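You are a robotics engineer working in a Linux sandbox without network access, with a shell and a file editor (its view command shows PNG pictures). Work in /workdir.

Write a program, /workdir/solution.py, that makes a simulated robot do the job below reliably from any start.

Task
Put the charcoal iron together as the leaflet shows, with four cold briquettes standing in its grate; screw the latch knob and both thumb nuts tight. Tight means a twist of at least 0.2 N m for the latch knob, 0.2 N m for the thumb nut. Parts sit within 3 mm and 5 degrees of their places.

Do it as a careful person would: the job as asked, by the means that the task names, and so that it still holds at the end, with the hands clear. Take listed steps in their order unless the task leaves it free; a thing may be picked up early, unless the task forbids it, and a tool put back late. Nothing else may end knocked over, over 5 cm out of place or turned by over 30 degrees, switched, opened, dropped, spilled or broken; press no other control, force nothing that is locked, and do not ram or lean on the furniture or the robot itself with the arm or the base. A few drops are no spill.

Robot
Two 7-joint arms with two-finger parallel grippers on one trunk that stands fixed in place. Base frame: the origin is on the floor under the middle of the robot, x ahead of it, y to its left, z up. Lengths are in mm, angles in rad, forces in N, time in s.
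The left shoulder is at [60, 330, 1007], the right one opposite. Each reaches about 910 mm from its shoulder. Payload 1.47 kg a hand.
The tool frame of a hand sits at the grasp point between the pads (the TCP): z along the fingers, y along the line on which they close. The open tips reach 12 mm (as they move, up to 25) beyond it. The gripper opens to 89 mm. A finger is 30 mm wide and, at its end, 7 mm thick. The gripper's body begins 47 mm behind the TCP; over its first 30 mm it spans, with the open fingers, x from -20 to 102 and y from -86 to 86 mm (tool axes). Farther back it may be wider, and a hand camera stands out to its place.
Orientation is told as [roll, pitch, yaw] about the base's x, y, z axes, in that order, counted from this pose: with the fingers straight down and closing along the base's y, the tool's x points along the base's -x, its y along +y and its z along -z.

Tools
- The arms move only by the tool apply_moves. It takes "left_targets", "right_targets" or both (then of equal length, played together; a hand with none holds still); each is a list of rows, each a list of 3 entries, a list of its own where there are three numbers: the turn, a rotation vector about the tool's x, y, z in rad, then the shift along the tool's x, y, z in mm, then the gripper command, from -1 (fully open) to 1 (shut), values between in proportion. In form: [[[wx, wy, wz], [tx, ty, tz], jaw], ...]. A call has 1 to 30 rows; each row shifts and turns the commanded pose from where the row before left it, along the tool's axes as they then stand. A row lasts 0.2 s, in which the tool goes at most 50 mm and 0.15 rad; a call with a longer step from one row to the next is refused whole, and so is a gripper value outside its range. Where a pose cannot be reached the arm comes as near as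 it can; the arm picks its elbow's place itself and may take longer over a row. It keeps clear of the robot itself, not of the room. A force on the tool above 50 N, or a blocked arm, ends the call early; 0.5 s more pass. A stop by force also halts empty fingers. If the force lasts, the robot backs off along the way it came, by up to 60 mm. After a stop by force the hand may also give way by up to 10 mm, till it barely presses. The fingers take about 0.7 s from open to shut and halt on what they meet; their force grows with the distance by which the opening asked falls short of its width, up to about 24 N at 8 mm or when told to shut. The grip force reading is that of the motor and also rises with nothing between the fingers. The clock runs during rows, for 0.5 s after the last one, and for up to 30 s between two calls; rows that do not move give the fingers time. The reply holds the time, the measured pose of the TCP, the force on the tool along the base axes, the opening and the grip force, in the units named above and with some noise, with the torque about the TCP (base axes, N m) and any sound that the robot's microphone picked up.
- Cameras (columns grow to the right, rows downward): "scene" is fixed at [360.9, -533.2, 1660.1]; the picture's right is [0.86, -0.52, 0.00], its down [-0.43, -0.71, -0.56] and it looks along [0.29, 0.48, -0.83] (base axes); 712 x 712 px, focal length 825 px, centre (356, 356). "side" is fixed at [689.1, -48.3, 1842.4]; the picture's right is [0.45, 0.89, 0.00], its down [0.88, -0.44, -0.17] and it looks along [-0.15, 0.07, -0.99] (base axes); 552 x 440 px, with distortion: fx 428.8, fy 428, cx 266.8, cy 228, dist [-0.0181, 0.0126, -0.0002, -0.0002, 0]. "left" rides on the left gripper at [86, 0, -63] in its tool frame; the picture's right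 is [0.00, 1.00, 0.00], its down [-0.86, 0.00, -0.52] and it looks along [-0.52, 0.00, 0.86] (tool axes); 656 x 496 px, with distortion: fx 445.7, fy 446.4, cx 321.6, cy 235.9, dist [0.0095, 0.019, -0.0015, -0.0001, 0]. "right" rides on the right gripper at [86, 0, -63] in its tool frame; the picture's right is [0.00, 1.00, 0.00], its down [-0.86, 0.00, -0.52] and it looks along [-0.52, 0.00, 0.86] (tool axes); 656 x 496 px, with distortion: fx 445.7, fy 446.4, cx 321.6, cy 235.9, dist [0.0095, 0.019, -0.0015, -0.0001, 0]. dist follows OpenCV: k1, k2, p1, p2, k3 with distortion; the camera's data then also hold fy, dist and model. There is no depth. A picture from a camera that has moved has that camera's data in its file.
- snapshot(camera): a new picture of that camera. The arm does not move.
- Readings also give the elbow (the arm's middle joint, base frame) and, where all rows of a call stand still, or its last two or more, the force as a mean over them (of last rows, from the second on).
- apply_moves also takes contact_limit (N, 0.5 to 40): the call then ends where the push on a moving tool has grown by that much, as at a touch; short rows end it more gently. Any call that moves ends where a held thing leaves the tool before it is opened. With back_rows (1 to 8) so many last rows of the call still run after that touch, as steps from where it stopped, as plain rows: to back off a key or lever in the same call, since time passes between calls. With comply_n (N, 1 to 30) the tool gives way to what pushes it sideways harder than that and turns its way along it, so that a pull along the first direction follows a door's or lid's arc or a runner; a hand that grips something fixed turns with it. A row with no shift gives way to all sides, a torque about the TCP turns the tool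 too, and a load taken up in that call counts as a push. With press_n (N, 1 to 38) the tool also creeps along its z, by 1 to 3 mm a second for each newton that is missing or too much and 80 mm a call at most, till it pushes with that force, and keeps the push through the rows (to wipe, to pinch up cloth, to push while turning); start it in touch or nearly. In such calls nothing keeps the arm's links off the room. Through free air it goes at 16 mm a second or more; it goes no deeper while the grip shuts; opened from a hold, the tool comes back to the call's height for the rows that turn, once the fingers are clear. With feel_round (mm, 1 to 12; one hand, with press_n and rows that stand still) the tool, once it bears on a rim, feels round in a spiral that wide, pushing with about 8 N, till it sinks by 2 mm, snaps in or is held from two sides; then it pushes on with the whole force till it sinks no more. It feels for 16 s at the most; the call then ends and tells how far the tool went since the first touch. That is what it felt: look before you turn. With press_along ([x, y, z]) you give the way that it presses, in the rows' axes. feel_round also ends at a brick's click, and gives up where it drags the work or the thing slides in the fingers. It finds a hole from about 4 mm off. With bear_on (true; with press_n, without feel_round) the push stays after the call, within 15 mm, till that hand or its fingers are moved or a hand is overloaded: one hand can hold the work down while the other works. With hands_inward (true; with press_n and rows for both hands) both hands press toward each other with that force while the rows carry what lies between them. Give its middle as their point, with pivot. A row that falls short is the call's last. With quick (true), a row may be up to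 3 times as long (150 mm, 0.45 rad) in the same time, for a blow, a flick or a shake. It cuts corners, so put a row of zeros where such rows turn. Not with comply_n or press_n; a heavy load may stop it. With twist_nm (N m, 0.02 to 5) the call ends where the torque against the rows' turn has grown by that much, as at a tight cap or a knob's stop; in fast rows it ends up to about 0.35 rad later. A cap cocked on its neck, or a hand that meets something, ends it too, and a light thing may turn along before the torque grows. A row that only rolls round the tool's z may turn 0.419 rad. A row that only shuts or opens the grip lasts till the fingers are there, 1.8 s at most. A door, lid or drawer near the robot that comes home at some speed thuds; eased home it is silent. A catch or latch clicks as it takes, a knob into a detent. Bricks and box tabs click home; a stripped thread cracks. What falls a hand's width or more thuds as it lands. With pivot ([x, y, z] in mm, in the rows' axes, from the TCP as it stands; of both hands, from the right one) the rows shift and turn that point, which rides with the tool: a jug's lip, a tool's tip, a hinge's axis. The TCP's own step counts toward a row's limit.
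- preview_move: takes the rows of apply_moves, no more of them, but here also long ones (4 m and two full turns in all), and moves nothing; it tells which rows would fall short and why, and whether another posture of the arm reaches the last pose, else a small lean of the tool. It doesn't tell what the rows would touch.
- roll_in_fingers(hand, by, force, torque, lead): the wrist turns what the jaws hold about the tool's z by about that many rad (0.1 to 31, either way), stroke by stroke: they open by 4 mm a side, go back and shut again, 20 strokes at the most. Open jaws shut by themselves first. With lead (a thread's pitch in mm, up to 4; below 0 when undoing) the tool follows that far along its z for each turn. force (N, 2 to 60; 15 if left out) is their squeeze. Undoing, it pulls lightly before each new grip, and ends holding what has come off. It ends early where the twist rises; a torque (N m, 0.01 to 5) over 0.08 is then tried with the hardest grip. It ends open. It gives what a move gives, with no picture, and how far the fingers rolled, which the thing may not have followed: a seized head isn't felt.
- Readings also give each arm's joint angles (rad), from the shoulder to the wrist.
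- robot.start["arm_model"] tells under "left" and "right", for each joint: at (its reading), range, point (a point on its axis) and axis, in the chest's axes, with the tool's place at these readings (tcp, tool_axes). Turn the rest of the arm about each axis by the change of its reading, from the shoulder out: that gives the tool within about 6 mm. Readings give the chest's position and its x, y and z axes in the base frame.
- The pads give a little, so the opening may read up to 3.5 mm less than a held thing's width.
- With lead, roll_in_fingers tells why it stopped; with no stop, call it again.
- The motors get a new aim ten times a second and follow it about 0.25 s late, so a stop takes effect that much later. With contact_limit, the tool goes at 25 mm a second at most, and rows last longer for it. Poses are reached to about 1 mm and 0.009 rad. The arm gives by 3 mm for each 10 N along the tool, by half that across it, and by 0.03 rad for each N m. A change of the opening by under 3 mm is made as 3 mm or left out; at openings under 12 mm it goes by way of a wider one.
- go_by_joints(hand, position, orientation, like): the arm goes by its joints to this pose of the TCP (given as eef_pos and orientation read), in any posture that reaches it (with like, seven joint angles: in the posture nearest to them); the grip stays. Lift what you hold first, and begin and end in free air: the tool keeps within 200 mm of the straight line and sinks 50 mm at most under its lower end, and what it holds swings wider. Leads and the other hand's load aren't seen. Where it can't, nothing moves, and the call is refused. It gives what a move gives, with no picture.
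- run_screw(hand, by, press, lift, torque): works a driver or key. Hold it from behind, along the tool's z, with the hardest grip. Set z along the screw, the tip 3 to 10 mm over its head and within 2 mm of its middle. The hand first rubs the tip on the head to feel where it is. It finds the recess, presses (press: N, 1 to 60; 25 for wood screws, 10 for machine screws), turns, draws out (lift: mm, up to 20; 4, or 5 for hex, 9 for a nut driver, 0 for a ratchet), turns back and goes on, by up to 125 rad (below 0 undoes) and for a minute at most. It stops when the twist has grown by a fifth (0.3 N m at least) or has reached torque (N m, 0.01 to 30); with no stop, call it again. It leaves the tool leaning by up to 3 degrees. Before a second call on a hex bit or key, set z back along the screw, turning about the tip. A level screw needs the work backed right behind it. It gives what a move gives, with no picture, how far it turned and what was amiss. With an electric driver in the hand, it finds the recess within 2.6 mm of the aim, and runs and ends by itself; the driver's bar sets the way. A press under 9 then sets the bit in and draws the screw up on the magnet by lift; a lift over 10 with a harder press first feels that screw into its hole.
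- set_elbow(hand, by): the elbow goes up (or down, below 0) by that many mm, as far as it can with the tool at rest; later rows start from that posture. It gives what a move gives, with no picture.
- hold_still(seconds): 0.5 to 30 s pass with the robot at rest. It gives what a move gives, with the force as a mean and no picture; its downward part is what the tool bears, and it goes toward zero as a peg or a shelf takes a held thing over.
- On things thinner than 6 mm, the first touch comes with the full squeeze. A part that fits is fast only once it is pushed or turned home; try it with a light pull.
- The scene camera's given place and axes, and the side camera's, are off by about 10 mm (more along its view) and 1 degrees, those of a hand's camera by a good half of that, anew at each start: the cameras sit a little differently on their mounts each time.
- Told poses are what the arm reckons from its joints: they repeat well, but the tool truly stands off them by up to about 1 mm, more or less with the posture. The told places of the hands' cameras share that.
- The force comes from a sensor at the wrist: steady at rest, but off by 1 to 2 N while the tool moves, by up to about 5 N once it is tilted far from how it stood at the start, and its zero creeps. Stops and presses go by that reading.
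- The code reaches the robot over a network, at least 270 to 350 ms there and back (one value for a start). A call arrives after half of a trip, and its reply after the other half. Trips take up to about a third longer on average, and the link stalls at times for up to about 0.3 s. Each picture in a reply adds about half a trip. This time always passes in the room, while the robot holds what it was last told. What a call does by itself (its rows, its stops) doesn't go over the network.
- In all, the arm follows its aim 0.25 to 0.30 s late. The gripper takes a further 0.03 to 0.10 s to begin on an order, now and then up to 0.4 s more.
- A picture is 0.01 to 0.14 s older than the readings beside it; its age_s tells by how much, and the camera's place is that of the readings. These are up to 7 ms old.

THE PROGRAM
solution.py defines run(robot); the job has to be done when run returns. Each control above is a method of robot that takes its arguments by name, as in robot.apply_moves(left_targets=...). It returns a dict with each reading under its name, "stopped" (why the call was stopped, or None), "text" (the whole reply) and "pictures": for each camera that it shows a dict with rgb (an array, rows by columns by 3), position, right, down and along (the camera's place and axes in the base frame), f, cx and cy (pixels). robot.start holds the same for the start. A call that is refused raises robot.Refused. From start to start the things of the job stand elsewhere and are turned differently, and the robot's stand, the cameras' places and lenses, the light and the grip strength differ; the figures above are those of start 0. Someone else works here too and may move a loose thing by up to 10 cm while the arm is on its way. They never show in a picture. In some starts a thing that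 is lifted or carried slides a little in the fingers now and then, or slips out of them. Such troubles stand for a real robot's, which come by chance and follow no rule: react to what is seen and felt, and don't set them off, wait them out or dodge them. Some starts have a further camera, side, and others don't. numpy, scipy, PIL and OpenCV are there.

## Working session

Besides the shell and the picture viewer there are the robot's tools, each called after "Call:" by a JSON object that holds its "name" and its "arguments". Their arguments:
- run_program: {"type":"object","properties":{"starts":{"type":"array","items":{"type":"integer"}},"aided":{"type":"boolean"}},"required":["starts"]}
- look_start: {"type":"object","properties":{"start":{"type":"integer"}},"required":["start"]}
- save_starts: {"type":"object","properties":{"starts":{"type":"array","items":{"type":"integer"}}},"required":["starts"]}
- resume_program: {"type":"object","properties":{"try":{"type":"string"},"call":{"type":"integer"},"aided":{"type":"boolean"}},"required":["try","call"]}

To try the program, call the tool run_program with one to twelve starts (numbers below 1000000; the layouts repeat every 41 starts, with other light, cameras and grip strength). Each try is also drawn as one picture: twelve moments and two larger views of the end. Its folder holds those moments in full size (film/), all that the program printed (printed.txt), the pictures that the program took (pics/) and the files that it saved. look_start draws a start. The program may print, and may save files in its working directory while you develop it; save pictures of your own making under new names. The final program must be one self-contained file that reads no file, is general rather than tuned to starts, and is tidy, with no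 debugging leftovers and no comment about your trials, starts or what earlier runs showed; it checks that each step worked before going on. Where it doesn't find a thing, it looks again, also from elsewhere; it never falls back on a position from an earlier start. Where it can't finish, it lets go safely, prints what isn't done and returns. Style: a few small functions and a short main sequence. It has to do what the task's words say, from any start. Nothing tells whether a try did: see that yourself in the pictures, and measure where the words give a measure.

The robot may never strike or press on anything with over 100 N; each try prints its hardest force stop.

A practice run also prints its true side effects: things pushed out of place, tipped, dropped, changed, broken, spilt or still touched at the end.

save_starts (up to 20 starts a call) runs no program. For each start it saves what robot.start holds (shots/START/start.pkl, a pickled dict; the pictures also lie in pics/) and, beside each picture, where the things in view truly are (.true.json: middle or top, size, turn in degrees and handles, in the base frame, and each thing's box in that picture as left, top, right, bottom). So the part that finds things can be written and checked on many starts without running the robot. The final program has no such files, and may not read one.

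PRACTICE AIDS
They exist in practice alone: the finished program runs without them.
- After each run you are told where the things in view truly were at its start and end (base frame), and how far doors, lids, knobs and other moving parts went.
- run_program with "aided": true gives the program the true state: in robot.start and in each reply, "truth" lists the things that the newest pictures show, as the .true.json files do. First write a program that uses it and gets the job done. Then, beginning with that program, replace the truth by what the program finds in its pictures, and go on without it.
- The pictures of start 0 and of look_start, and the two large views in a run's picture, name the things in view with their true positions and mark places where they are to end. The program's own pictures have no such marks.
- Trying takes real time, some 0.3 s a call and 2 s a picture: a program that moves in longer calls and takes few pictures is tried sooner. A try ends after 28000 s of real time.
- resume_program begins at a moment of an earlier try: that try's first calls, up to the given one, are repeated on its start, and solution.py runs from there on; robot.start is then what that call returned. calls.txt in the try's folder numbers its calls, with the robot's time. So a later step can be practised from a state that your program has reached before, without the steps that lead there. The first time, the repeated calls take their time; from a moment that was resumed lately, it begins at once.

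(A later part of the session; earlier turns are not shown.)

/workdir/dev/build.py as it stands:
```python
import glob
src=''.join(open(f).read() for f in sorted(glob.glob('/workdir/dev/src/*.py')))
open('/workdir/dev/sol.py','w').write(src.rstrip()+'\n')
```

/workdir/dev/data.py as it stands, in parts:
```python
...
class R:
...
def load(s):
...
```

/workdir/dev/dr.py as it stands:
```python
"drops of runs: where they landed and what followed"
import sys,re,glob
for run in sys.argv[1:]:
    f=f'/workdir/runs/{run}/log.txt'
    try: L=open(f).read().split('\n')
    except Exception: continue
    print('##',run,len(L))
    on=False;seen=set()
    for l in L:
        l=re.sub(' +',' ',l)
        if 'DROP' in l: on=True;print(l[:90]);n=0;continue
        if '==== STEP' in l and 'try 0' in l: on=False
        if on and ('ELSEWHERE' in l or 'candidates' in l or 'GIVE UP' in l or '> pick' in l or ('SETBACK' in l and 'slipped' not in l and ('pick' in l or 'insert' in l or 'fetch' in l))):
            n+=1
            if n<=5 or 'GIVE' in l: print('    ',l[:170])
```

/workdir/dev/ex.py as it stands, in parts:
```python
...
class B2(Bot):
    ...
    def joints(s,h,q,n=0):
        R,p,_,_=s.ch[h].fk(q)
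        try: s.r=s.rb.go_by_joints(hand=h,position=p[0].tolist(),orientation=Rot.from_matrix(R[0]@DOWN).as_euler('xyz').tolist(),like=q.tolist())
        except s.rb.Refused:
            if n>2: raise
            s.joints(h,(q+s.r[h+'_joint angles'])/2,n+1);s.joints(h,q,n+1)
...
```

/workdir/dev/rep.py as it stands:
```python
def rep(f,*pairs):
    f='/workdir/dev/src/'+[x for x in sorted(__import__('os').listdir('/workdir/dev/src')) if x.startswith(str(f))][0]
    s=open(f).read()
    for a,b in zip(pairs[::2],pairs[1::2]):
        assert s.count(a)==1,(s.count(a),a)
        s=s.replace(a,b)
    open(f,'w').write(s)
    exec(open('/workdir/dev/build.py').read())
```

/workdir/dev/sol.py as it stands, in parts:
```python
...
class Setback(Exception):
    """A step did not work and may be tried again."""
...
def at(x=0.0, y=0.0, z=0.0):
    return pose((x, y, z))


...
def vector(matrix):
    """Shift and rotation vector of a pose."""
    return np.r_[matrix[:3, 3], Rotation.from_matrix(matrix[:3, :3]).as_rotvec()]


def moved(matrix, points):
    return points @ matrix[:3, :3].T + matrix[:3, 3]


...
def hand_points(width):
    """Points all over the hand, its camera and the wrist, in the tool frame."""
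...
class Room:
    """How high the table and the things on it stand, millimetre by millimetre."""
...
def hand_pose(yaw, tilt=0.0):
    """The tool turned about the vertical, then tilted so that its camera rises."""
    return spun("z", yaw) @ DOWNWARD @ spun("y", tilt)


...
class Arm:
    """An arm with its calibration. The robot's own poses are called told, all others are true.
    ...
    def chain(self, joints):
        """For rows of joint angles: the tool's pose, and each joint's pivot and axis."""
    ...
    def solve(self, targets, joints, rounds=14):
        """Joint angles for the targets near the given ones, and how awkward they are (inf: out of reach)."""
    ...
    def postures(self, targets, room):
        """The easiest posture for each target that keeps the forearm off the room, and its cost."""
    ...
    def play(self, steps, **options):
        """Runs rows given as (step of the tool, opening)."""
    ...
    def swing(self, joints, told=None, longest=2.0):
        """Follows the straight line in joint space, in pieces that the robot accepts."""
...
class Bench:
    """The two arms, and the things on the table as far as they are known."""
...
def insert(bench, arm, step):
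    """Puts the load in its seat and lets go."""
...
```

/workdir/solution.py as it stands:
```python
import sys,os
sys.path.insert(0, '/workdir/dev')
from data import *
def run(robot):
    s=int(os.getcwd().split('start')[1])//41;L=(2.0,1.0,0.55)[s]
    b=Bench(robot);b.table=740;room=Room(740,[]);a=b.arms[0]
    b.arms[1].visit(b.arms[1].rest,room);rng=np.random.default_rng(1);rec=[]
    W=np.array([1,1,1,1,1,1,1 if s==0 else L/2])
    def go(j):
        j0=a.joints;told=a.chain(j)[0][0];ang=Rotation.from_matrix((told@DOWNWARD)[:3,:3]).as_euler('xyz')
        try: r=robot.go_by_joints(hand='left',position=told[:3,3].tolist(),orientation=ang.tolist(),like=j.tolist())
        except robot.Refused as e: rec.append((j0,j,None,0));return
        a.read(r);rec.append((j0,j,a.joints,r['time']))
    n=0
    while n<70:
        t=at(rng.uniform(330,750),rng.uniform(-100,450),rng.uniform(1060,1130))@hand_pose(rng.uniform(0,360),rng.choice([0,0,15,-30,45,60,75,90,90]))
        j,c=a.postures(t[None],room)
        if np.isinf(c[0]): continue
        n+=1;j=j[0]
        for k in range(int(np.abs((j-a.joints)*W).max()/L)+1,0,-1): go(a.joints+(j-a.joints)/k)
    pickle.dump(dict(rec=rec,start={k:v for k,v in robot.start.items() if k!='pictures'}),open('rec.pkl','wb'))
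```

Call:
{"name": "run_program", "arguments": {"starts": [0,41,82], "aided": true}}

```text
start 0: the program ran to its end; ended at 355 s after 128 calls; force stops 0; side effects: none; picture: runs/036_start0/film.png
truly, at the start (base frame, mm): fire grate middle [506.0, 302.0, 775.0], turned 103.0 degrees; charcoal briquette middle [618.0, 243.0, 772.0], turned 149.0 degrees; charcoal briquette middle [768.0, 395.0, 772.0], turned 73.0 degrees; charcoal briquette middle [801.0, 179.0, 754.0], turned 92.0 degrees; charcoal briquette middle [720.0, 273.0, 772.0], turned 32.0 degrees; iron lid middle [535.0, -295.0, 801.0], turned -90.0 degrees; heat shield middle [655.0, -290.0, 762.0], turned -90.0 degrees; handle pillar middle [422.0, -98.0, 750.0], turned 92.0 degrees; handle pillar middle [740.0, -146.0, 774.0], turned -37.0 degrees; wooden handle middle [739.0, -33.0, 763.0], turned -82.0 degrees; latch knob middle [457.0, -54.0, 766.0], turned 163.0 degrees; thumb nut middle [429.0, -166.0, 747.0], turned 135.0 degrees; thumb nut middle [460.0, 28.0, 759.0], turned -17.0 degrees; charcoal iron middle [615.0, 2.0, 794.0], turned -90.0 degrees; iron parts board middle [610.0, 0.0, 752.0], turned -90.0 degrees
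truly, at the end (base frame, mm): fire grate middle [506.0, 302.0, 775.0], turned 103.0 degrees; charcoal briquette middle [618.0, 243.0, 772.0], turned 149.0 degrees; charcoal briquette middle [768.0, 395.0, 772.0], turned 73.0 degrees; charcoal briquette middle [801.0, 179.0, 754.0], turned 92.0 degrees; charcoal briquette middle [720.0, 273.0, 772.0], turned 32.0 degrees; iron lid middle [535.0, -295.0, 801.0], turned -90.0 degrees; heat shield middle [655.0, -290.0, 762.0], turned -90.0 degrees; handle pillar middle [422.0, -98.0, 750.0], turned 92.0 degrees; handle pillar middle [740.0, -146.0, 774.0], turned -37.0 degrees; wooden handle middle [739.0, -33.0, 763.0], turned -82.0 degrees; latch knob middle [457.0, -54.0, 766.0], turned 163.0 degrees; thumb nut middle [429.0, -166.0, 747.0], turned 135.0 degrees; thumb nut middle [460.0, 28.0, 759.0], turned -17.0 degrees

start 41: the program ran to its end; ended at 393 s after 155 calls; force stops 0; side effects: none; picture: runs/036_start41/film.png
truly, at the start (base frame, mm): fire grate middle [506.0, 302.0, 775.0], turned 103.0 degrees; charcoal briquette middle [618.0, 243.0, 772.0], turned 149.0 degrees; charcoal briquette middle [768.0, 395.0, 772.0], turned 73.0 degrees; charcoal briquette middle [801.0, 179.0, 754.0], turned 92.0 degrees; charcoal briquette middle [720.0, 273.0, 772.0], turned 32.0 degrees; iron lid middle [535.0, -295.0, 801.0], turned -90.0 degrees; heat shield middle [655.0, -290.0, 762.0], turned -90.0 degrees; handle pillar middle [422.0, -98.0, 750.0], turned 92.0 degrees; handle pillar middle [740.0, -146.0, 774.0], turned -37.0 degrees; wooden handle middle [739.0, -33.0, 763.0], turned -82.0 degrees; latch knob middle [457.0, -54.0, 766.0], turned 163.0 degrees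; thumb nut middle [429.0, -166.0, 747.0], turned 135.0 degrees; thumb nut middle [460.0, 28.0, 759.0], turned -17.0 degrees; charcoal iron middle [615.0, 2.0, 794.0], turned -90.0 degrees; iron parts board middle [610.0, 0.0, 752.0], turned -90.0 degrees
truly, at the end (base frame, mm): fire grate middle [506.0, 302.0, 775.0], turned 103.0 degrees; charcoal briquette middle [618.0, 243.0, 772.0], turned 149.0 degrees; charcoal briquette middle [768.0, 395.0, 772.0], turned 73.0 degrees; charcoal briquette middle [801.0, 179.0, 754.0], turned 92.0 degrees; charcoal briquette middle [720.0, 273.0, 772.0], turned 32.0 degrees; iron lid middle [535.0, -295.0, 801.0], turned -90.0 degrees; heat shield middle [655.0, -290.0, 762.0], turned -90.0 degrees; handle pillar middle [422.0, -98.0, 750.0], turned 92.0 degrees; handle pillar middle [740.0, -146.0, 774.0], turned -37.0 degrees; wooden handle middle [739.0, -33.0, 763.0], turned -82.0 degrees; latch knob middle [457.0, -54.0, 766.0], turned 163.0 degrees; thumb nut middle [429.0, -166.0, 747.0], turned 135.0 degrees; thumb nut middle [460.0, 28.0, 759.0], turned -17.0 degrees

start 82: the program ran to its end; ended at 446 s after 212 calls; force stops 0; side effects: none; picture: runs/036_start82/film.png
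truly, at the start (base frame, mm): fire grate middle [506.0, 302.0, 775.0], turned 103.0 degrees; charcoal briquette middle [618.0, 243.0, 772.0], turned 149.0 degrees; charcoal briquette middle [768.0, 395.0, 772.0], turned 73.0 degrees; charcoal briquette middle [801.0, 179.0, 754.0], turned 92.0 degrees; charcoal briquette middle [720.0, 273.0, 772.0], turned 32.0 degrees; iron lid middle [535.0, -295.0, 801.0], turned -90.0 degrees; heat shield middle [655.0, -290.0, 762.0], turned -90.0 degrees; handle pillar middle [422.0, -98.0, 750.0], turned 92.0 degrees; handle pillar middle [740.0, -146.0, 774.0], turned -37.0 degrees; wooden handle middle [739.0, -33.0, 763.0], turned -82.0 degrees; latch knob middle [457.0, -54.0, 766.0], turned 163.0 degrees; thumb nut middle [429.0, -166.0, 747.0], turned 135.0 degrees; thumb nut middle [460.0, 28.0, 759.0], turned -17.0 degrees; charcoal iron middle [615.0, 2.0, 794.0], turned -90.0 degrees
truly, at the end (base frame, mm): fire grate middle [506.0, 302.0, 775.0], turned 103.0 degrees; charcoal briquette middle [618.0, 243.0, 772.0], turned 149.0 degrees; charcoal briquette middle [768.0, 395.0, 772.0], turned 73.0 degrees; charcoal briquette middle [801.0, 179.0, 754.0], turned 92.0 degrees; charcoal briquette middle [720.0, 273.0, 772.0], turned 32.0 degrees; iron lid middle [535.0, -295.0, 801.0], turned -90.0 degrees; heat shield middle [655.0, -290.0, 762.0], turned -90.0 degrees; handle pillar middle [422.0, -98.0, 750.0], turned 92.0 degrees; handle pillar middle [740.0, -146.0, 774.0], turned -37.0 degrees; wooden handle middle [739.0, -33.0, 763.0], turned -82.0 degrees; latch knob middle [457.0, -54.0, 766.0], turned 163.0 degrees; thumb nut middle [429.0, -166.0, 747.0], turned 135.0 degrees; thumb nut middle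 [460.0, 28.0, 759.0], turned -17.0 degrees
```

```bash
cd /workdir/dev; cat > g1.py <<'E'
from data import *
for s in sys.argv[1:]:
    D=pickle.load(open(f'/workdir/runs/{s}/rec.pkl','rb'));r=R();r.start=D['start'];a=Arm(r,'left');H=hand_points(40)[::9]
    rows=[];t0=0
    for j0,j,g,t in D['rec']:
        if g is None: print('  refused',j0,j);continue
        P=[a.chain(np.linspace(j0,e,15))[0] for e in(j,g)];pts=[np.array([moved(T,H) for T in p]) for p in P]
        rows.append((np.abs(j-j0)[:6].max(),abs(j-j0)[6],np.abs(g-j).max(),norm(pts[0]-pts[1],axis=-1).max(),(pts[0][...,2].min(1)-pts[1][...,2].min(1)).max(),t-t0));t0=t
        if rows[-1][3]>12: print('  ',j0,j,g,np.array(rows[-1][2:]))
    R_=np.array(rows);print(s,len(rows),'dev pct',np.percentile(R_[:,2],[50,90,97,100]),'path dev',np.percentile(R_[:,3],[50,90,97,100]))
E
python3 g1.py 036_start0 036_start41 036_start82 | cut -c1-190
```

```text
   [-0.25 -0.47  0.1   2.73  0.07  0.04 -0.7 ] [-0.28 -0.06  0.43  2.92 -0.47 -1.34  0.15] [ 1.93 -1.4  -1.25  2.97  0.29 -1.16 -1.44] [  2.21 211.6    0.23   3.6 ]
   [ 0.05 -0.48  0.26  2.38 -0.66  0.78  1.23] [-0.22  0.44  0.32  2.1  -0.91 -1.05  0.39] [ 0.09  0.04  0.12  2.19  2.28  0.87 -2.5 ] [  3.19 161.5   67.79   5.2 ]
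   [ 0.25  0.48  0.18  1.56  0.3   0.66 -1.47] [ 0.57  0.38  0.15  2.17  0.39 -1.04 -0.26] [ 1.7   1.4  -1.74  2.22 -0.26 -0.92  1.61] [  1.89 305.43 221.76   4.4 ]
   [ 0.81  1.05 -0.73  0.95 -0.94  1.55  1.81] [ 0.61 -0.12  0.    1.8   0.    1.46 -0.01] [ 0.73 -0.13 -0.11  1.8  -0.02  1.46  0.  ] [ 0.12 14.81  0.    3.3 ]
   [ 0.72 -0.18 -0.22  2.36  0.62 -0.01  0.8 ] [ 0.66 -0.02 -0.25  2.68  0.86 -1.25 -0.37] [-1.32 -1.28  1.19  2.85 -0.23 -0.67  1.29] [  1.98 237.3    0.     3.4 ]
036_start0 126 dev pct [0.03 0.11 0.72 3.19] path dev [  1.67   3.8   51.48 305.43]
   [-0.26 -0.34  0.2   2.8  -0.14 -0.43 -0.4 ] [-0.28 -0.06  0.43  2.92 -0.47 -1.33  0.15] [ 1.94 -1.4  -1.25  2.97  0.29 -1.17 -1.45] [  2.21 240.68   0.47   3.5 ]
   [-0.08 -0.02  0.28  2.23 -0.85 -0.12  0.88] [-0.22  0.44  0.32  2.09 -0.91 -1.05  0.39] [ 0.13  0.04  0.08  2.19  2.27  0.87 -2.5 ] [  3.18 156.14  93.21   4.8 ]
   [ 0.62 -0.12 -0.16  2.47  0.72 -0.41  0.4 ] [ 0.66 -0.02 -0.25  2.68  0.86 -1.25 -0.37] [-1.32 -1.28  1.19  2.85 -0.22 -0.67  1.28] [  1.98 236.81   0.     3.4 ]
036_start41 153 dev pct [0.03 0.11 0.26 3.18] path dev [  1.57   3.47   6.75 240.68]
   [-0.11  0.21  0.27  2.17 -0.86 -0.58  0.61] [-0.22  0.44  0.32  2.09 -0.91 -1.05  0.39] [ 0.24  0.04 -0.04  2.19  2.27  0.87 -2.48] [  3.17 209.27 106.47   4.8 ]
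036_start82 210 dev pct [0.02 0.1  0.17 3.17] path dev [  1.51   2.36   3.67 209.27]
```

```bash
cd /workdir/dev; python3 - <<'E'
from data import *
for s in('036_start0','036_start41','036_start82'):
    D=pickle.load(open(f'/workdir/runs/{s}/rec.pkl','rb'))
    print(s,' '.join(f"{j0[5]:.1f}>{j[5]:.2f}:{np.abs(g-j).max():.1f}" for j0,j,g,t in sorted(D['rec'],key=lambda r:r[1][5]) if j[5]<0))
# how often normal runs go there
import glob
for r in sorted(glob.glob('/workdir/runs/031_*/views.pkl')):
    V=pickle.load(open(r,'rb'))['views'];print(r.split('/')[3],[(round(v['joints'][5],1),round(v['joints'][2],1),round(v['joints'][4],1)) for v in V if v['joints'][5]<-0.3 or abs(v['joints'][2])>1.3 or abs(v['joints'][4])>1.4])
E
```

```text
036_start0 0.0>-1.34:2.2 -0.0>-1.25:2.0 -0.5>-1.24:0.0 0.8>-1.05:3.2 0.7>-1.04:1.9 -0.1>-0.97:0.0 1.4>-0.55:0.0 -1.2>-0.15:0.1 0.9>-0.05:0.0 1.5>-0.01:0.0 1.2>-0.00:0.1
036_start41 -0.4>-1.33:2.2 -0.4>-1.25:2.0 -0.9>-1.24:0.0 -0.1>-1.05:3.2 -0.2>-1.04:0.6 -0.5>-0.97:0.0 -0.6>-0.90:0.0 0.4>-0.55:0.0 -0.0>-0.51:0.0 -1.2>-0.49:0.0 0.5>-0.43:0.0 0.4>-0.42:0.0 -1.2>-0.25:0.1 -1.1>-0.19:0.0 0.7>-0.19:0.0 0.8>-0.13:0.1 -1.0>-0.10:0.1 0.4>-0.05:0.1 0.8>-0.01:0.0
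036_start82 -0.8>-1.33:0.2 -0.7>-1.25:0.2 -0.9>-1.24:0.0 -0.6>-1.05:3.2 -0.5>-1.04:0.0 -0.7>-0.97:0.0 -0.5>-0.89:0.0 -0.2>-0.79:0.0 -1.3>-0.78:0.0 -1.2>-0.75:0.0 -0.2>-0.74:0.1 -1.2>-0.73:0.0 -0.4>-0.70:0.0 -0.1>-0.59:0.0 -0.1>-0.55:0.0 -0.1>-0.55:0.0 -1.0>-0.50:0.0 -1.0>-0.45:0.0 -0.2>-0.43:0.0 0.2>-0.25:0.2 -0.7>-0.25:0.1 0.3>-0.24:0.1 -0.8>-0.24:0.1 -0.7>-0.21:0.1 0.1>-0.17:0.2 0.3>-0.13:0.1 0.4>-0.06:0.0 0.4>-0.06:0.1 0.5>-0.02:0.0
031_start101 [(np.float64(-0.7), np.float64(-0.1), np.float64(0.8)), (np.float64(-0.7), np.float64(-0.1), np.float64(0.8)), (np.float64(-0.8), np.float64(0.1), np.float64(1.0)), (np.float64(-0.8), np.float64(0.1), np.float64(1.0)), (np.float64(-1.0), np.float64(-0.1), np.float64(0.4))]
031_start103 [(np.float64(-0.7), np.float64(0.1), np.float64(0.4)), (np.float64(-0.6), np.float64(-0.1), np.float64(0.9)), (np.float64(-0.7), np.float64(0.0), np.float64(0.2))]
031_start108 [(np.float64(-1.2), np.float64(0.1), np.float64(0.5)), (np.float64(-1.2), np.float64(0.1), np.float64(0.5))]
031_start112 [(np.float64(-0.8), np.float64(-0.0), np.float64(-0.0)), (np.float64(-1.1), np.float64(-0.0), np.float64(-0.2)), (np.float64(-1.2), np.float64(0.0), np.float64(0.1))]
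031_start83 [(np.float64(-1.0), np.float64(0.0), np.float64(0.0)), (np.float64(-0.9), np.float64(-0.0), np.float64(0.1))]
031_start86 [(np.float64(-1.0), np.float64(-0.0), np.float64(-0.0))]
031_start89 []
031_start92 []
031_start93 [(np.float64(-0.8), np.float64(-0.0), np.float64(0.8)), (np.float64(-0.8), np.float64(-0.0), np.float64(1.1))]
031_start99 []
```

```bash
cd /workdir/dev; python3 - <<'E'
from rep import rep
rep(5,'''        """Follows the straight line in joint space, in pieces that the robot accepts."""
        if np.abs(joints - self.joints).max() > longest:
            self.swing((joints + self.joints) / 2, None, longest)
            return self.swing(joints, told, longest)
        told = self.chain(joints)[0][0] if told is None else told
''','''        """Follows the straight line in joint space, in pieces for which the robot keeps to that line."""
        told, change = self.chain(joints)[0][0] if told is None else told, joints - self.joints
        if joints[5] < BENT_BACK:
            if self.joints[5] > BENT_BACK + 0.25:
                self.swing(self.joints + change * (BENT_BACK + 0.05 - self.joints[5]) / change[5], None, longest)
            return self.glide(joints, told)
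        if np.abs(change).max() > longest:
            self.swing(self.joints + change / 2, None, longest)
            return self.swing(joints, told, longest)
''','''            span = np.abs(joints - self.joints).max()
            if span < 0.3:
''','''            if np.abs(change).max() < 0.3:
''','''told, 0.8 * span)
''','''told, 0.8 * np.abs(change).max())
''','''    def visit(self, target, room, height=0):''','''    def glide(self, joints, told):
        """Leads the tool by rows along the way that the straight line in joint space gives it."""
        way = self.chain(np.linspace(self.joints, joints, 300))[0]
        rows = np.cumsum([norm(vector(inv(a) @ b) / (35, 35, 35, 0.12, 0.12, 0.12)) for a, b in zip(way, way[1:])]) // 1
        way = [self.aim, *way[2:][np.diff(rows) > 0], told]
        if not self.play([(inv(a) @ b, self.opening) for a, b in zip(way, way[1:])]):
            raise Setback(f"the {self.name} arm did not arrive")

    def visit(self, target, room, height=0):''','''STILL = [0, 0, 0]
''','''BENT_BACK = -0.5  # with the sixth joint beyond this, go_by_joints may choose a posture and a way of its own
''')
E
grep -n "STILL" sol.py; cd /workdir; cat > solution.py <<'E'
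import sys,os,warnings
warnings.simplefilter('ignore')
sys.path.insert(0, '/workdir/dev')
from data import *
def run(robot):
    s=int(os.getcwd().split('start')[1])//41
    b=Bench(robot);b.table=740;room=Room(740,[]);a=b.arms[s%2];o=b.arms[1-s%2]
    o.visit(o.rest,room);rng=np.random.default_rng(s);rec=[];n=0
    while n<80:
        t=at(rng.uniform(330,750),a.side*rng.uniform(-100,450),rng.uniform(1060,1130))@hand_pose(rng.uniform(0,360),rng.choice([0,45,60,75,90,90]))
        j,c=a.postures(t[None],room);j=j[0]
        if np.isinf(c[0]) or n%3 and j[5]>-.55: continue
        n+=1;j0=a.joints;e=''
        try: a.swing(j)
        except Setback as x: e=str(x)
        rec.append((j0,j,a.joints,e,a.solve((at(z=-120)@t)[None],j)[1][0],a.solve((at(z=-120)@t)[None],a.joints)[1][0],vector(inv(t)@a.told)))
    pickle.dump(rec,open('rec.pkl','wb'))
E
```

```text
(no output)
```

Call:
{"name": "run_program", "arguments": {"starts": [0,41], "aided": true}}

```text
start 0: the program ran to its end; ended at 385 s after 136 calls; force stops 0; side effects: none; picture: runs/037_start0/film.png
truly, at the start (base frame, mm): fire grate middle [506.0, 302.0, 775.0], turned 103.0 degrees; charcoal briquette middle [618.0, 243.0, 772.0], turned 149.0 degrees; charcoal briquette middle [768.0, 395.0, 772.0], turned 73.0 degrees; charcoal briquette middle [801.0, 179.0, 754.0], turned 92.0 degrees; charcoal briquette middle [720.0, 273.0, 772.0], turned 32.0 degrees; iron lid middle [535.0, -295.0, 801.0], turned -90.0 degrees; heat shield middle [655.0, -290.0, 762.0], turned -90.0 degrees; handle pillar middle [422.0, -98.0, 750.0], turned 92.0 degrees; handle pillar middle [740.0, -146.0, 774.0], turned -37.0 degrees; wooden handle middle [739.0, -33.0, 763.0], turned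 -82.0 degrees; latch knob middle [457.0, -54.0, 766.0], turned 163.0 degrees; thumb nut middle [429.0, -166.0, 747.0], turned 135.0 degrees; thumb nut middle [460.0, 28.0, 759.0], turned -17.0 degrees; charcoal iron middle [615.0, 2.0, 794.0], turned -90.0 degrees; iron parts board middle [610.0, 0.0, 752.0], turned -90.0 degrees
truly, at the end (base frame, mm): fire grate middle [506.0, 302.0, 775.0], turned 103.0 degrees; charcoal briquette middle [618.0, 243.0, 772.0], turned 149.0 degrees; charcoal briquette middle [768.0, 395.0, 772.0], turned 73.0 degrees; charcoal briquette middle [801.0, 179.0, 754.0], turned 92.0 degrees; charcoal briquette middle [720.0, 273.0, 772.0], turned 32.0 degrees; iron lid middle [535.0, -295.0, 801.0], turned -90.0 degrees; heat shield middle [655.0, -290.0, 762.0], turned -90.0 degrees; handle pillar middle [422.0, -98.0, 750.0], turned 92.0 degrees; handle pillar middle [740.0, -146.0, 774.0], turned -37.0 degrees; wooden handle middle [739.0, -33.0, 763.0], turned -82.0 degrees; latch knob middle [457.0, -54.0, 766.0], turned 163.0 degrees; thumb nut middle [429.0, -166.0, 747.0], turned 135.0 degrees; thumb nut middle [460.0, 28.0, 759.0], turned -17.0 degrees; charcoal iron middle [615.0, 2.0, 794.0], turned -90.0 degrees; iron parts board middle [610.0, 0.0, 752.0], turned -90.0 degrees

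start 41: the program ran to its end; ended at 377 s after 139 calls; force stops 0; side effects: none; picture: runs/037_start41/film.png
truly, at the start (base frame, mm): fire grate middle [506.0, 302.0, 775.0], turned 103.0 degrees; charcoal briquette middle [618.0, 243.0, 772.0], turned 149.0 degrees; charcoal briquette middle [768.0, 395.0, 772.0], turned 73.0 degrees; charcoal briquette middle [801.0, 179.0, 754.0], turned 92.0 degrees; charcoal briquette middle [720.0, 273.0, 772.0], turned 32.0 degrees; iron lid middle [535.0, -295.0, 801.0], turned -90.0 degrees; heat shield middle [655.0, -290.0, 762.0], turned -90.0 degrees; handle pillar middle [422.0, -98.0, 750.0], turned 92.0 degrees; handle pillar middle [740.0, -146.0, 774.0], turned -37.0 degrees; wooden handle middle [739.0, -33.0, 763.0], turned -82.0 degrees; latch knob middle [457.0, -54.0, 766.0], turned 163.0 degrees; thumb nut middle [429.0, -166.0, 747.0], turned 135.0 degrees; thumb nut middle [460.0, 28.0, 759.0], turned -17.0 degrees; charcoal iron middle [615.0, 2.0, 794.0], turned -90.0 degrees; iron parts board middle [610.0, 0.0, 752.0], turned -90.0 degrees
truly, at the end (base frame, mm): fire grate middle [506.0, 302.0, 775.0], turned 103.0 degrees; charcoal briquette middle [618.0, 243.0, 772.0], turned 149.0 degrees; charcoal briquette middle [768.0, 395.0, 772.0], turned 73.0 degrees; charcoal briquette middle [801.0, 179.0, 754.0], turned 92.0 degrees; charcoal briquette middle [720.0, 273.0, 772.0], turned 32.0 degrees; iron lid middle [535.0, -295.0, 801.0], turned -90.0 degrees; heat shield middle [655.0, -290.0, 762.0], turned -90.0 degrees; handle pillar middle [422.0, -98.0, 750.0], turned 92.0 degrees; handle pillar middle [740.0, -146.0, 774.0], turned -37.0 degrees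; wooden handle middle [739.0, -33.0, 763.0], turned -82.0 degrees; latch knob middle [457.0, -54.0, 766.0], turned 163.0 degrees; thumb nut middle [429.0, -166.0, 747.0], turned 135.0 degrees; thumb nut middle [460.0, 28.0, 759.0], turned -17.0 degrees
```

```bash
cd /workdir/dev; cat > g2.py <<'E'
from data import *
for s in sys.argv[1:]:
    R_=pickle.load(open(f'/workdir/runs/{s}/rec.pkl','rb'))
    print(s,'dev',np.percentile([np.abs(g-j).max() for j0,j,g,*_ in R_ if j[5]<-.5],[25,50,75,90,100]))
    for j0,j,g,e,c0,c1,m in R_:
        if e or np.abs(g-j).max()>.7 or np.isinf(c1) and np.isfinite(c0): print(' ',j0.round(1),j.round(1),g.round(1),e[:40],f'{c0:.1f} {c1:.1f} {norm(m[:3]):.0f}')
E
python3 g2.py 037_start0 037_start41 | sed -E 's/ +/ /g' | head -40
```

```text
037_start0 dev [0.11 0.27 0.5 0.67 1.09]
 [ 1.6 0.1 -0.5 2.7 0.6 -1.2 -0.2] [-0.6 0.3 0. 2.1 -1.2 -1.3 0.7] [ 0.1 0.4 -0.8 2.1 -1.1 -1.5 0.8] 1.2 1.2 1
 [ 0.1 0.4 -0.8 2.1 -1.1 -1.5 0.8] [-0.2 -1.5 1. 3. -0.7 -0.1 1.7] [ 0.1 -1.2 0.7 2.9 -1.6 0.3 2.3] inf inf 1
 [ 0.8 0.7 0. 1.4 1. -1. -0.8] [ 0. 0. 0.4 2.7 -0.7 -1.3 0.2] [ 0.4 0. 0. 2.7 -0.7 -1.3 0.2] 1.0 inf 1
 [-0.8 -1. 1. 2.7 -0.4 -0.1 1.2] [ 0.4 0.7 -0.1 1.7 -1.2 -1.3 0.7] [-0.2 0.7 0.6 1.8 -1.4 -1. 0.6] 1.2 1.1 1
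 [ 0.3 0.6 -0.3 1.6 -1.2 -0.9 1. ] [ 1.4 -0. -0.3 2.8 0.9 -1.3 -0.3] [ 0.9 -0. 0.1 2.8 0.8 -1.3 -0.3] 1.2 inf 1
 [ 0.1 -0. 0. 2.9 0.4 -1.3 -0.1] [ 1.5 0. -0.3 2.6 0.8 -1.2 -0.3] [ 0.6 0. 0.6 2.6 0.8 -1.2 -0.4] 1.0 0.7 1
 [ 0.7 -0. -0.1 1.8 -0.6 2. 2.3] [-0.4 0. 0.3 2.8 -0.9 -1.3 0.3] [ 0.3 0. -0.4 2.8 -0.9 -1.3 0.3] 1.3 inf 1
 [ 0.2 0.1 0.4 2.5 -0.1 -1. 0. ] [ 0.8 -0.1 -0.5 3. 0.5 -1.4 -0.2] [ 0.1 -0.1 0.2 3. 0.5 -1.4 -0.1] inf inf 0
 [ 0.8 0.2 -0.3 2.5 -0.4 -1.2 0.2] [-0.6 0.1 0.5 2.7 -0.6 -1.2 0.2] [ 0.4 0.1 -0.6 2.7 -0.6 -1.2 0.3] 0.9 inf 0
 [-0.7 -0.9 0.6 2.7 -0.6 0.6 1.3] [ 1.1 -0.1 -0. 2.6 1. -0.9 -0.6] [ 0.4 -0.2 0.6 2.7 1. -0.8 -0.4] 0.8 0.9 0
037_start41 dev [0.09 0.2 0.37 0.6 1.55]
 [ 0.6 -0.2 0.2 2.8 0.1 -1. 0. ] [ 1.6 -0. -0.3 2.7 0.8 -1.3 -0.3] [ 0.8 -0. 0.5 2.7 0.8 -1.3 -0.3] 1.1 inf 1
 [ 0.4 -0.5 -0.1 2.4 0. 0.4 -0.1] [-0.4 -0.1 0.1 3. -1.1 -1.4 0.3] [ 0.1 -0.1 -0.4 3. -1.1 -1.4 0.2] 1.5 inf 0
 [ 0.3 -0.1 -0.1 1.8 -0. 1.5 0.5] [ 0.5 1. -0.5 1. -1. -1.1 1.2] [-0.2 1.2 1.1 1. -2.2 -0.5 1.2] 1.3 1.1 1
 [-0.2 1.2 1.1 1. -2.2 -0.5 1.2] [ 0. 0.3 0.1 2.3 -1.1 -1.2 0.5] [-1.1 1.4 1.7 2.2 -2.4 -0. 1. ] 1.1 inf 0
 [-0.4 0.2 0.4 2.4 -1.2 -1.2 0.5] [ 1.3 -0.1 -0.2 2.9 1. -1.4 -0.3] [ 0.2 -0.1 0.9 2.9 1.1 -1.3 -0.2] 1.4 inf 1
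 [-0.3 -0.1 0.3 2.9 -0.8 -1.3 0.3] [ 0.6 -0. -0.2 2.6 0.8 -1.2 -0.4] [-0.1 -0.1 0.5 2.6 0.7 -1.1 -0.3] 0.8 0.7 1
```

```bash
cd /workdir/dev; ./lg 032_start131 946 1000 140 | grep -e refit -e candid | head -8; python3 dr.py 032_start132 | cut -c1-150 | head; cat src/4_finding.py
```

```text
[946 1723s] = refit nut q0.71 moved [-0.3 -2.2 0.3] est[474.7 -7.4 764.9] lean90.3 err[-0.3 -0.4 -1.1] tilt90
[955 1738s] = refit lid q0.18 moved [ 0.5 4.2 -1.2] est[614.9 4. 868.8] lean0.3 err[-8.1 -9. -2.2] tilt0 dyaw-8.6
[955 1738s] = candidates body [(0.16, '[623.2 -2.2 793.4]', 0)]
[965 1758s] = refit lid q0.14 moved [2.8 0.1 1.2] est[617.2 0. 871.2] lean0.4 err[ -5.8 -13. 0.2] tilt0 dyaw-7.8
[965 1758s] = candidates body [(0.29, '[623.1 14.7 793.4]', 0)]
[974 1781s] = refit lid q0.15 moved [1.8 1. 1.2] est[616.2 0.9 871.2] lean0.5 err[ -6.8 -12.1 0.2] tilt0 dyaw-9.0
[974 1781s] = candidates body [(0.26, '[621.4 13.9 793.4]', 0)]
[982 1797s] = refit lid q0.19 moved [ 0.7 4.6 -1.9] est[615.1 4.4 868.2] lean0.3 err[-7.9 -8.6 -2.8] tilt0 dyaw-8.6
## 032_start132 1157
[736 1431s] DROP grate from [428.5 208.9 871. ] step 17.0
     [742 1440s] ? ELSEWHERE pillar [354.0, 196.0, 774.0] 0 -95.0 9
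     [752 1458s] = candidates grate [(0.45, '[434.1 243.3 753.2]', 173)]
     [763 1490s] = candidates grate [(0.38, '[434.8 244.1 754. ]', 173)]
     [844 1625s] = candidates grate [(0.37, '[434.5 243.5 755.2]', 172)]
     [854 1673s] = candidates grate [(0.4, '[434.1 244.5 752.9]', 173)]
     [1402 2800s] GIVE UP grate not found: briquette

# ---------------------------------------------------------------- finding things

CELL, SURE = 4, 0.5
GRID = np.stack(np.mgrid[150:1000:CELL, -780:700:CELL], -1).astype(float)
ROUND_PARTS = {"briquette": 4, "knob": 1, "pillar": 2, "nut": 2}
TWO_ENDED = "briquette", "pillar", "shield", "handle"
SLICES = {"board": (WOOD, -1, 0), "body": (BRASS, 40, 40), "lid": (BRASS, 1, 3), "grate": (DARK, 6, 8),
          "shield": (STEEL, 1, 12), "handle": (BROWN, 11, 15), "briquette": (DARK, 20, 3),
          "knob": (BROWN, 27, 6), "pillar": (BRASS, 22, 3), "nut": (BRASS, 7, 3)}


def top_view(views, images, level, screens):
    """For each cell of the grid at that height, the mean of what the views' images hold there."""
    points = np.dstack([GRID, np.full(GRID.shape[:2], level)])
    total, count = np.full(GRID.shape[:2], 0.1), 1.5
    for view, image in zip(views, images):
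        pixels = view.project(moved(inv(view.pose), points))
        shown = sample(view.uncovered(screens), pixels)
        total, count = total + shown * sample(image, pixels), count + shown
    return (total / count).astype(np.float32)


@lru_cache(None)
def template(kind, tilt):
    """Weights on the grid for the rim of a slice through the part, against the ground around it."""
    (material, height, _), shape = SLICES[kind], SHAPES[kind]
    reach = int(shape.radius / CELL) + 6
    x, y = np.mgrid[-reach:reach + 1, -reach:reach + 1] * CELL
    points = moved(at(z=height) @ spun("y", -tilt), np.c_[x.ravel(), y.ravel(), 0 * x.ravel()])
    gaps = shape.gaps(points)[:, shape.colours == material].min(1).reshape(x.shape)
    inside = (gaps < 0) & (cv2.distanceTransform((gaps < 0).astype(np.uint8), cv2.DIST_L2, 3) < 7)
    around = (gaps > 3) & (gaps < 13)
    return (inside / inside.sum() - around / around.sum()).astype(np.float32)


def likely_places(kind, views, level, screens, count):
    """Level poses where a slice through the part suits the top view best."""
    material, height, above = SLICES[kind]
    shape, seen = SHAPES[kind], top_view(views, [view.materials[material] for view in views], level + above, screens)
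    attitudes = [(0, yaw) for yaw in np.arange(0, 180 if kind == "board" else 360, 450 / shape.radius)]
    if kind in ROUND_PARTS:
        attitudes = [(0, 0)] + [(90, yaw) for yaw in range(0, 180, 30)]
    turns, scores = [spun("z", yaw) @ spun("y", tilt) @ at(z=-height) for tilt, yaw in attitudes], []
    for tilt, yaw in attitudes:
        plain = template(kind, tilt)
        turn = cv2.getRotationMatrix2D((len(plain) // 2, len(plain) // 2), yaw, 1)
        scores.append(cv2.filter2D(seen, -1, cv2.warpAffine(plain, turn, plain.shape)))
    best, which = np.max(scores, 0), np.argmax(scores, 0)
    peaks = np.argwhere((best == cv2.dilate(best, np.ones((7, 7)))) & (best > 0.12))
    peaks = sorted(map(tuple, peaks), key=lambda peak: -best[peak])[:count]
    return [at(*GRID[peak], level + above) @ turns[which[peak]] for peak in peaks]


def climb(merit, places, random):
    """Improves many poses by chance steps, dropping the worse ones as it goes. Gives the rest, best first."""
    merits = merit(places)
    for keep, stride in ((10000, 3), (5000, 3), (3000, 2), (2000, 1.5), (1000, 1), (1000, 0.5)):
        best = np.argsort(-merits)[:keep]
        places, merits = places[best], merits[best]
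        for _ in range(15):
            tried = places @ poses(random.normal(0, 2.4 * stride, (keep, 3)), stride * random.normal(0, (0.07, 0.05, 0.03), (keep, 3)))
            gained = merit(tried)
            places[gained > merits], merits = tried[gained > merits], np.maximum(merits, gained)
    return places[np.argsort(-merits)]


def leaning_places(kind, views, table, screens):
    """Poses at any height and slant where a long part's colour and upper edges suit the views best."""
    (material, height, _), weights, edges = SLICES[kind], template(kind, 0), SHAPES[kind].edges
    colours, outlines = (np.dstack([top_view(views, images, table + CELL * k, []) * (k > 0) for k in range(45)])
                         for images in ([view.materials[material] for view in views], [view.strange_edges(screens) for view in views]))
    cells, rim = np.argwhere(weights)[::5], edges["point"][edges["faces"][..., 2].max(1) > 0.7] - (0, 0, height)
    spots, rim = CELL * np.c_[cells - len(weights) // 2, 0 * cells[:, 0]], rim[::len(rim) // 120 + 1]
    corner = np.r_[GRID[0, 0], table]

    def look_up(volume, points, places):
        indices = (points @ places[:, :3, :3].transpose(0, 2, 1) + places[:, None, :3, 3] - corner) / CELL + 0.5
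        return volume.take(np.ravel_multi_index(indices.astype(int).T, volume.shape, mode="clip").T)

    def merit(places):
        return np.concatenate([5 * look_up(colours, spots, some) @ weights[tuple(cells.T)] + look_up(outlines, rim, some).mean(1)
                               for some in np.array_split(places, len(places) // 500)])

    random, odds = np.random.default_rng(0), uniform_filter(outlines, (15, 15, 5)).ravel().astype(float) ** 4
    middles = np.c_[np.unravel_index(random.choice(odds.size, 30000, p=odds / odds.sum()), outlines.shape)]
    turns = Rotation.from_euler("ZYX", random.uniform(-1, 1, (30000, 3)) * (np.pi, 0.6, 0.6)).as_rotvec()
    found = climb(merit, poses(corner + CELL * middles, turns), random) @ at(z=-height)
    return found[apart(found[:, :3, 3], 20)[:10]]


def nearest_views(point, views, screens, count):
    """The closest views that show a point."""
    showing = [view for view in views if view.shows(point[None], screens)[0]]
    return sorted(showing, key=lambda view: norm(view.pose[:3, 3] - point))[:count]


def odd_places(kind, views, others, room):
    """Where a part may have come to lie by a fall: a round one in or on the iron, a long one leaning on anything."""
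    shape, screens = SHAPES[kind], screens_for(others)
    if kind in ROUND_PARTS:
        return [body.pose @ at(x, y, room.height(moved(body.pose, np.array([x, y, 0]))) - body.pose[2, 3])
                for body in others if body.kind == "body" for x in range(-105, 106, 35) for y in (-35, 0, 35)]
    return [fit(shape, place, nearest_views(place[:3, 3], views, [], 5), screens, (20, 16, 12, 9, 7, 5), spreads(15, 15, 20, 15))
            for place in leaning_places(kind, views, room.table, screens)]


def variants(kind, place):
    """Poses to try at a likely place: the ways a round part stands, leans or lies, or small turns."""
    if kind not in ROUND_PARTS:
        return [place @ spun("z", yaw) for yaw in range(-6, 7, 2)]
    pivot, tilts = at(z=SLICES[kind][1]), [(0, 360), (30, 60), (60, 45), (90, 20)] + [(180, 360)] * (kind not in TWO_ENDED)
    return [at(*(place @ pivot)[:3, 3]) @ spun("z", yaw) @ spun("y", tilt) @ inv(pivot)
            for tilt, step in tilts for yaw in range(0, 360, step)]


def scan(kind, place, views, screens, room):
    """Slides a pose over the ground to where its edges best meet those of the views. Gives the score and the pose."""
    shape, shifts = SHAPES[kind], np.mgrid[-20:21:2, -20:21:2, :1].reshape(3, -1).T.astype(np.float32)
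    if kind in ROUND_PARTS:
        corners = moved(place, shape.corners[::3])[:, None] + shifts
        shifts[:, 2] = (room.height(corners) - corners[..., 2]).max(0)
    scores, expected = 0 * shifts[:, 0], 40
    for view in views:
        contours = view.contours(shape, place, screens)
        colours, points, normals, lengths = (array[::len(array) // 50 + 1] for array in contours)
        if len(points):
            strength, fitting = view.responses(colours, view.project(points[:, None] + shifts @ view.pose[:3, :3]), normals, 2)
            scores, expected = scores + lengths @ (strength / (strength + 0.08) * fitting), expected + lengths.sum()
    return scores.max() / expected, at(*shifts[scores.argmax()]) @ place


def best_fit(kind, place, views, screens, room, tries=4):
    """The pose near a likely place that the views bear out best, and its support."""
    shape = SHAPES[kind]
    scanned = sorted((scan(kind, guess, views, screens, room) for guess in variants(kind, place)), key=lambda pair: -pair[0])
    guesses = [place, *(guess for _, guess in scanned[:tries])]
    fitted = [fit(shape, guess, views, screens, (9, 7, 5, 4, 3, 3), spreads(5, 4, 12, 12)) for guess in guesses]
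    return max(((support(shape, guess, views, screens, kind not in ROUND_PARTS), guess) for guess in fitted), key=lambda pair: pair[0])


def settled(kind, place, views, screens, room):
    """Sets a part that nearly stands upright or lies flat exactly so; others stay as they were fitted."""
    shape, is_round = SHAPES[kind], kind in ROUND_PARTS
    if kind in TWO_ENDED and place[2, 2] < 0:
        place = place @ upended(shape)
    if lean(place) < (25 if is_round else 3):
        attitude = spun("z", heading(place))
    elif is_round and lean(place) > 165:
        attitude = spun("y", 180)
    elif is_round and abs(lean(place) - 90) < 6:
        attitude = spun("z", heading(place @ spun("y", -90))) @ spun("y", 90)
    else:
        return place
    level = at(*moved(place, shape.middle)) @ attitude @ at(*-shape.middle)
    gap = room.gaps(level, shape.corners, 0)[0]
    level = at(z=-gap) @ level if abs(gap) < 3 and kind != "grate" else level
    level = fit(shape, level, views, screens, (5, 4, 3), spreads(2, 0.1, 0.05, 2))
    leans = 12 < lean(place) < 25 and support(shape, place, views, screens) > support(shape, level, views, screens) + 0.04
    return place if leans else level


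def upended(shape):
    return at(*shape.middle) @ spun("y", 180) @ at(*-shape.middle)


def possible(shape, place, others):
    """Whether a part can lie there: not in front of the table, and not inside something else."""
    core = moved(place, (shape.edges["point"] + shape.middle) / 2)
    inside = [other.shape.gaps(moved(inv(other.pose), core)).min(1) < -1.5 for other in others]
    return np.any(inside, 0).mean() < 0.1 and moved(inv(others[0].pose), core)[:, 1].mean() > TABLE_FRONT


def rated_places(kind, places, views, others, room, tries=4):
    """The possible poses that the places lead to, as (support, pose)."""
    shape, screens = SHAPES[kind], screens_for(others)
    for place in places:
        near = nearest_views(moved(place, shape.middle) + (0, 0, 10), views, screens, 5)
        if len(near) > 1:
            quality, place = best_fit(kind, place, near, screens, room, tries)
            place = settled(kind, place, near, screens, room)
            if possible(shape, place, others):
                yield quality, place


def candidates(kind, count, views, others, room, hunches=(), fallen=False):
    """Up to so many places apart from one another that look like the part, as (support, pose), best first."""
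    def best():
        rated.sort(key=lambda pair: -pair[0])
        return [rated[k] for k in apart([moved(place, SHAPES[kind].middle) for _, place in rated], 18)[:count]]

    covering = screens_for(thing for thing in others if thing.kind != "board")
    places = [*hunches, *likely_places(kind, views, room.table + BOARD_THICKNESS, covering, 2 * count + 3)]
    rated = list(rated_places(kind, places, views, others, room))
    if fallen and views and sum(quality > SURE for quality, _ in best()) < count:
        rated += rated_places(kind, odd_places(kind, views, others, room), views, others, room, 36)
    return best()


def leaflet_place(board, views, screens):
    """Where the leaflet stands behind the board."""
    shape, foot = SHAPES["leaflet"], board @ at(0, 225, -BOARD_THICKNESS)
    guesses = [foot @ at(x, y) @ spun("z", yaw) for x in (-30, 0, 30) for y in range(-40, 41, 16) for yaw in (-8, -3, 3, 8)]
    views = sorted(views, key=lambda view: -len(view.contours(shape, foot, screens)[0]))[:4]
    guesses = [fit(shape, guess, views, screens, (20, 12, 8, 4), spreads(20, 1, 0.2, 5)) for guess in guesses]
    return max(guesses, key=lambda guess: support(shape, guess, views, screens))
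```

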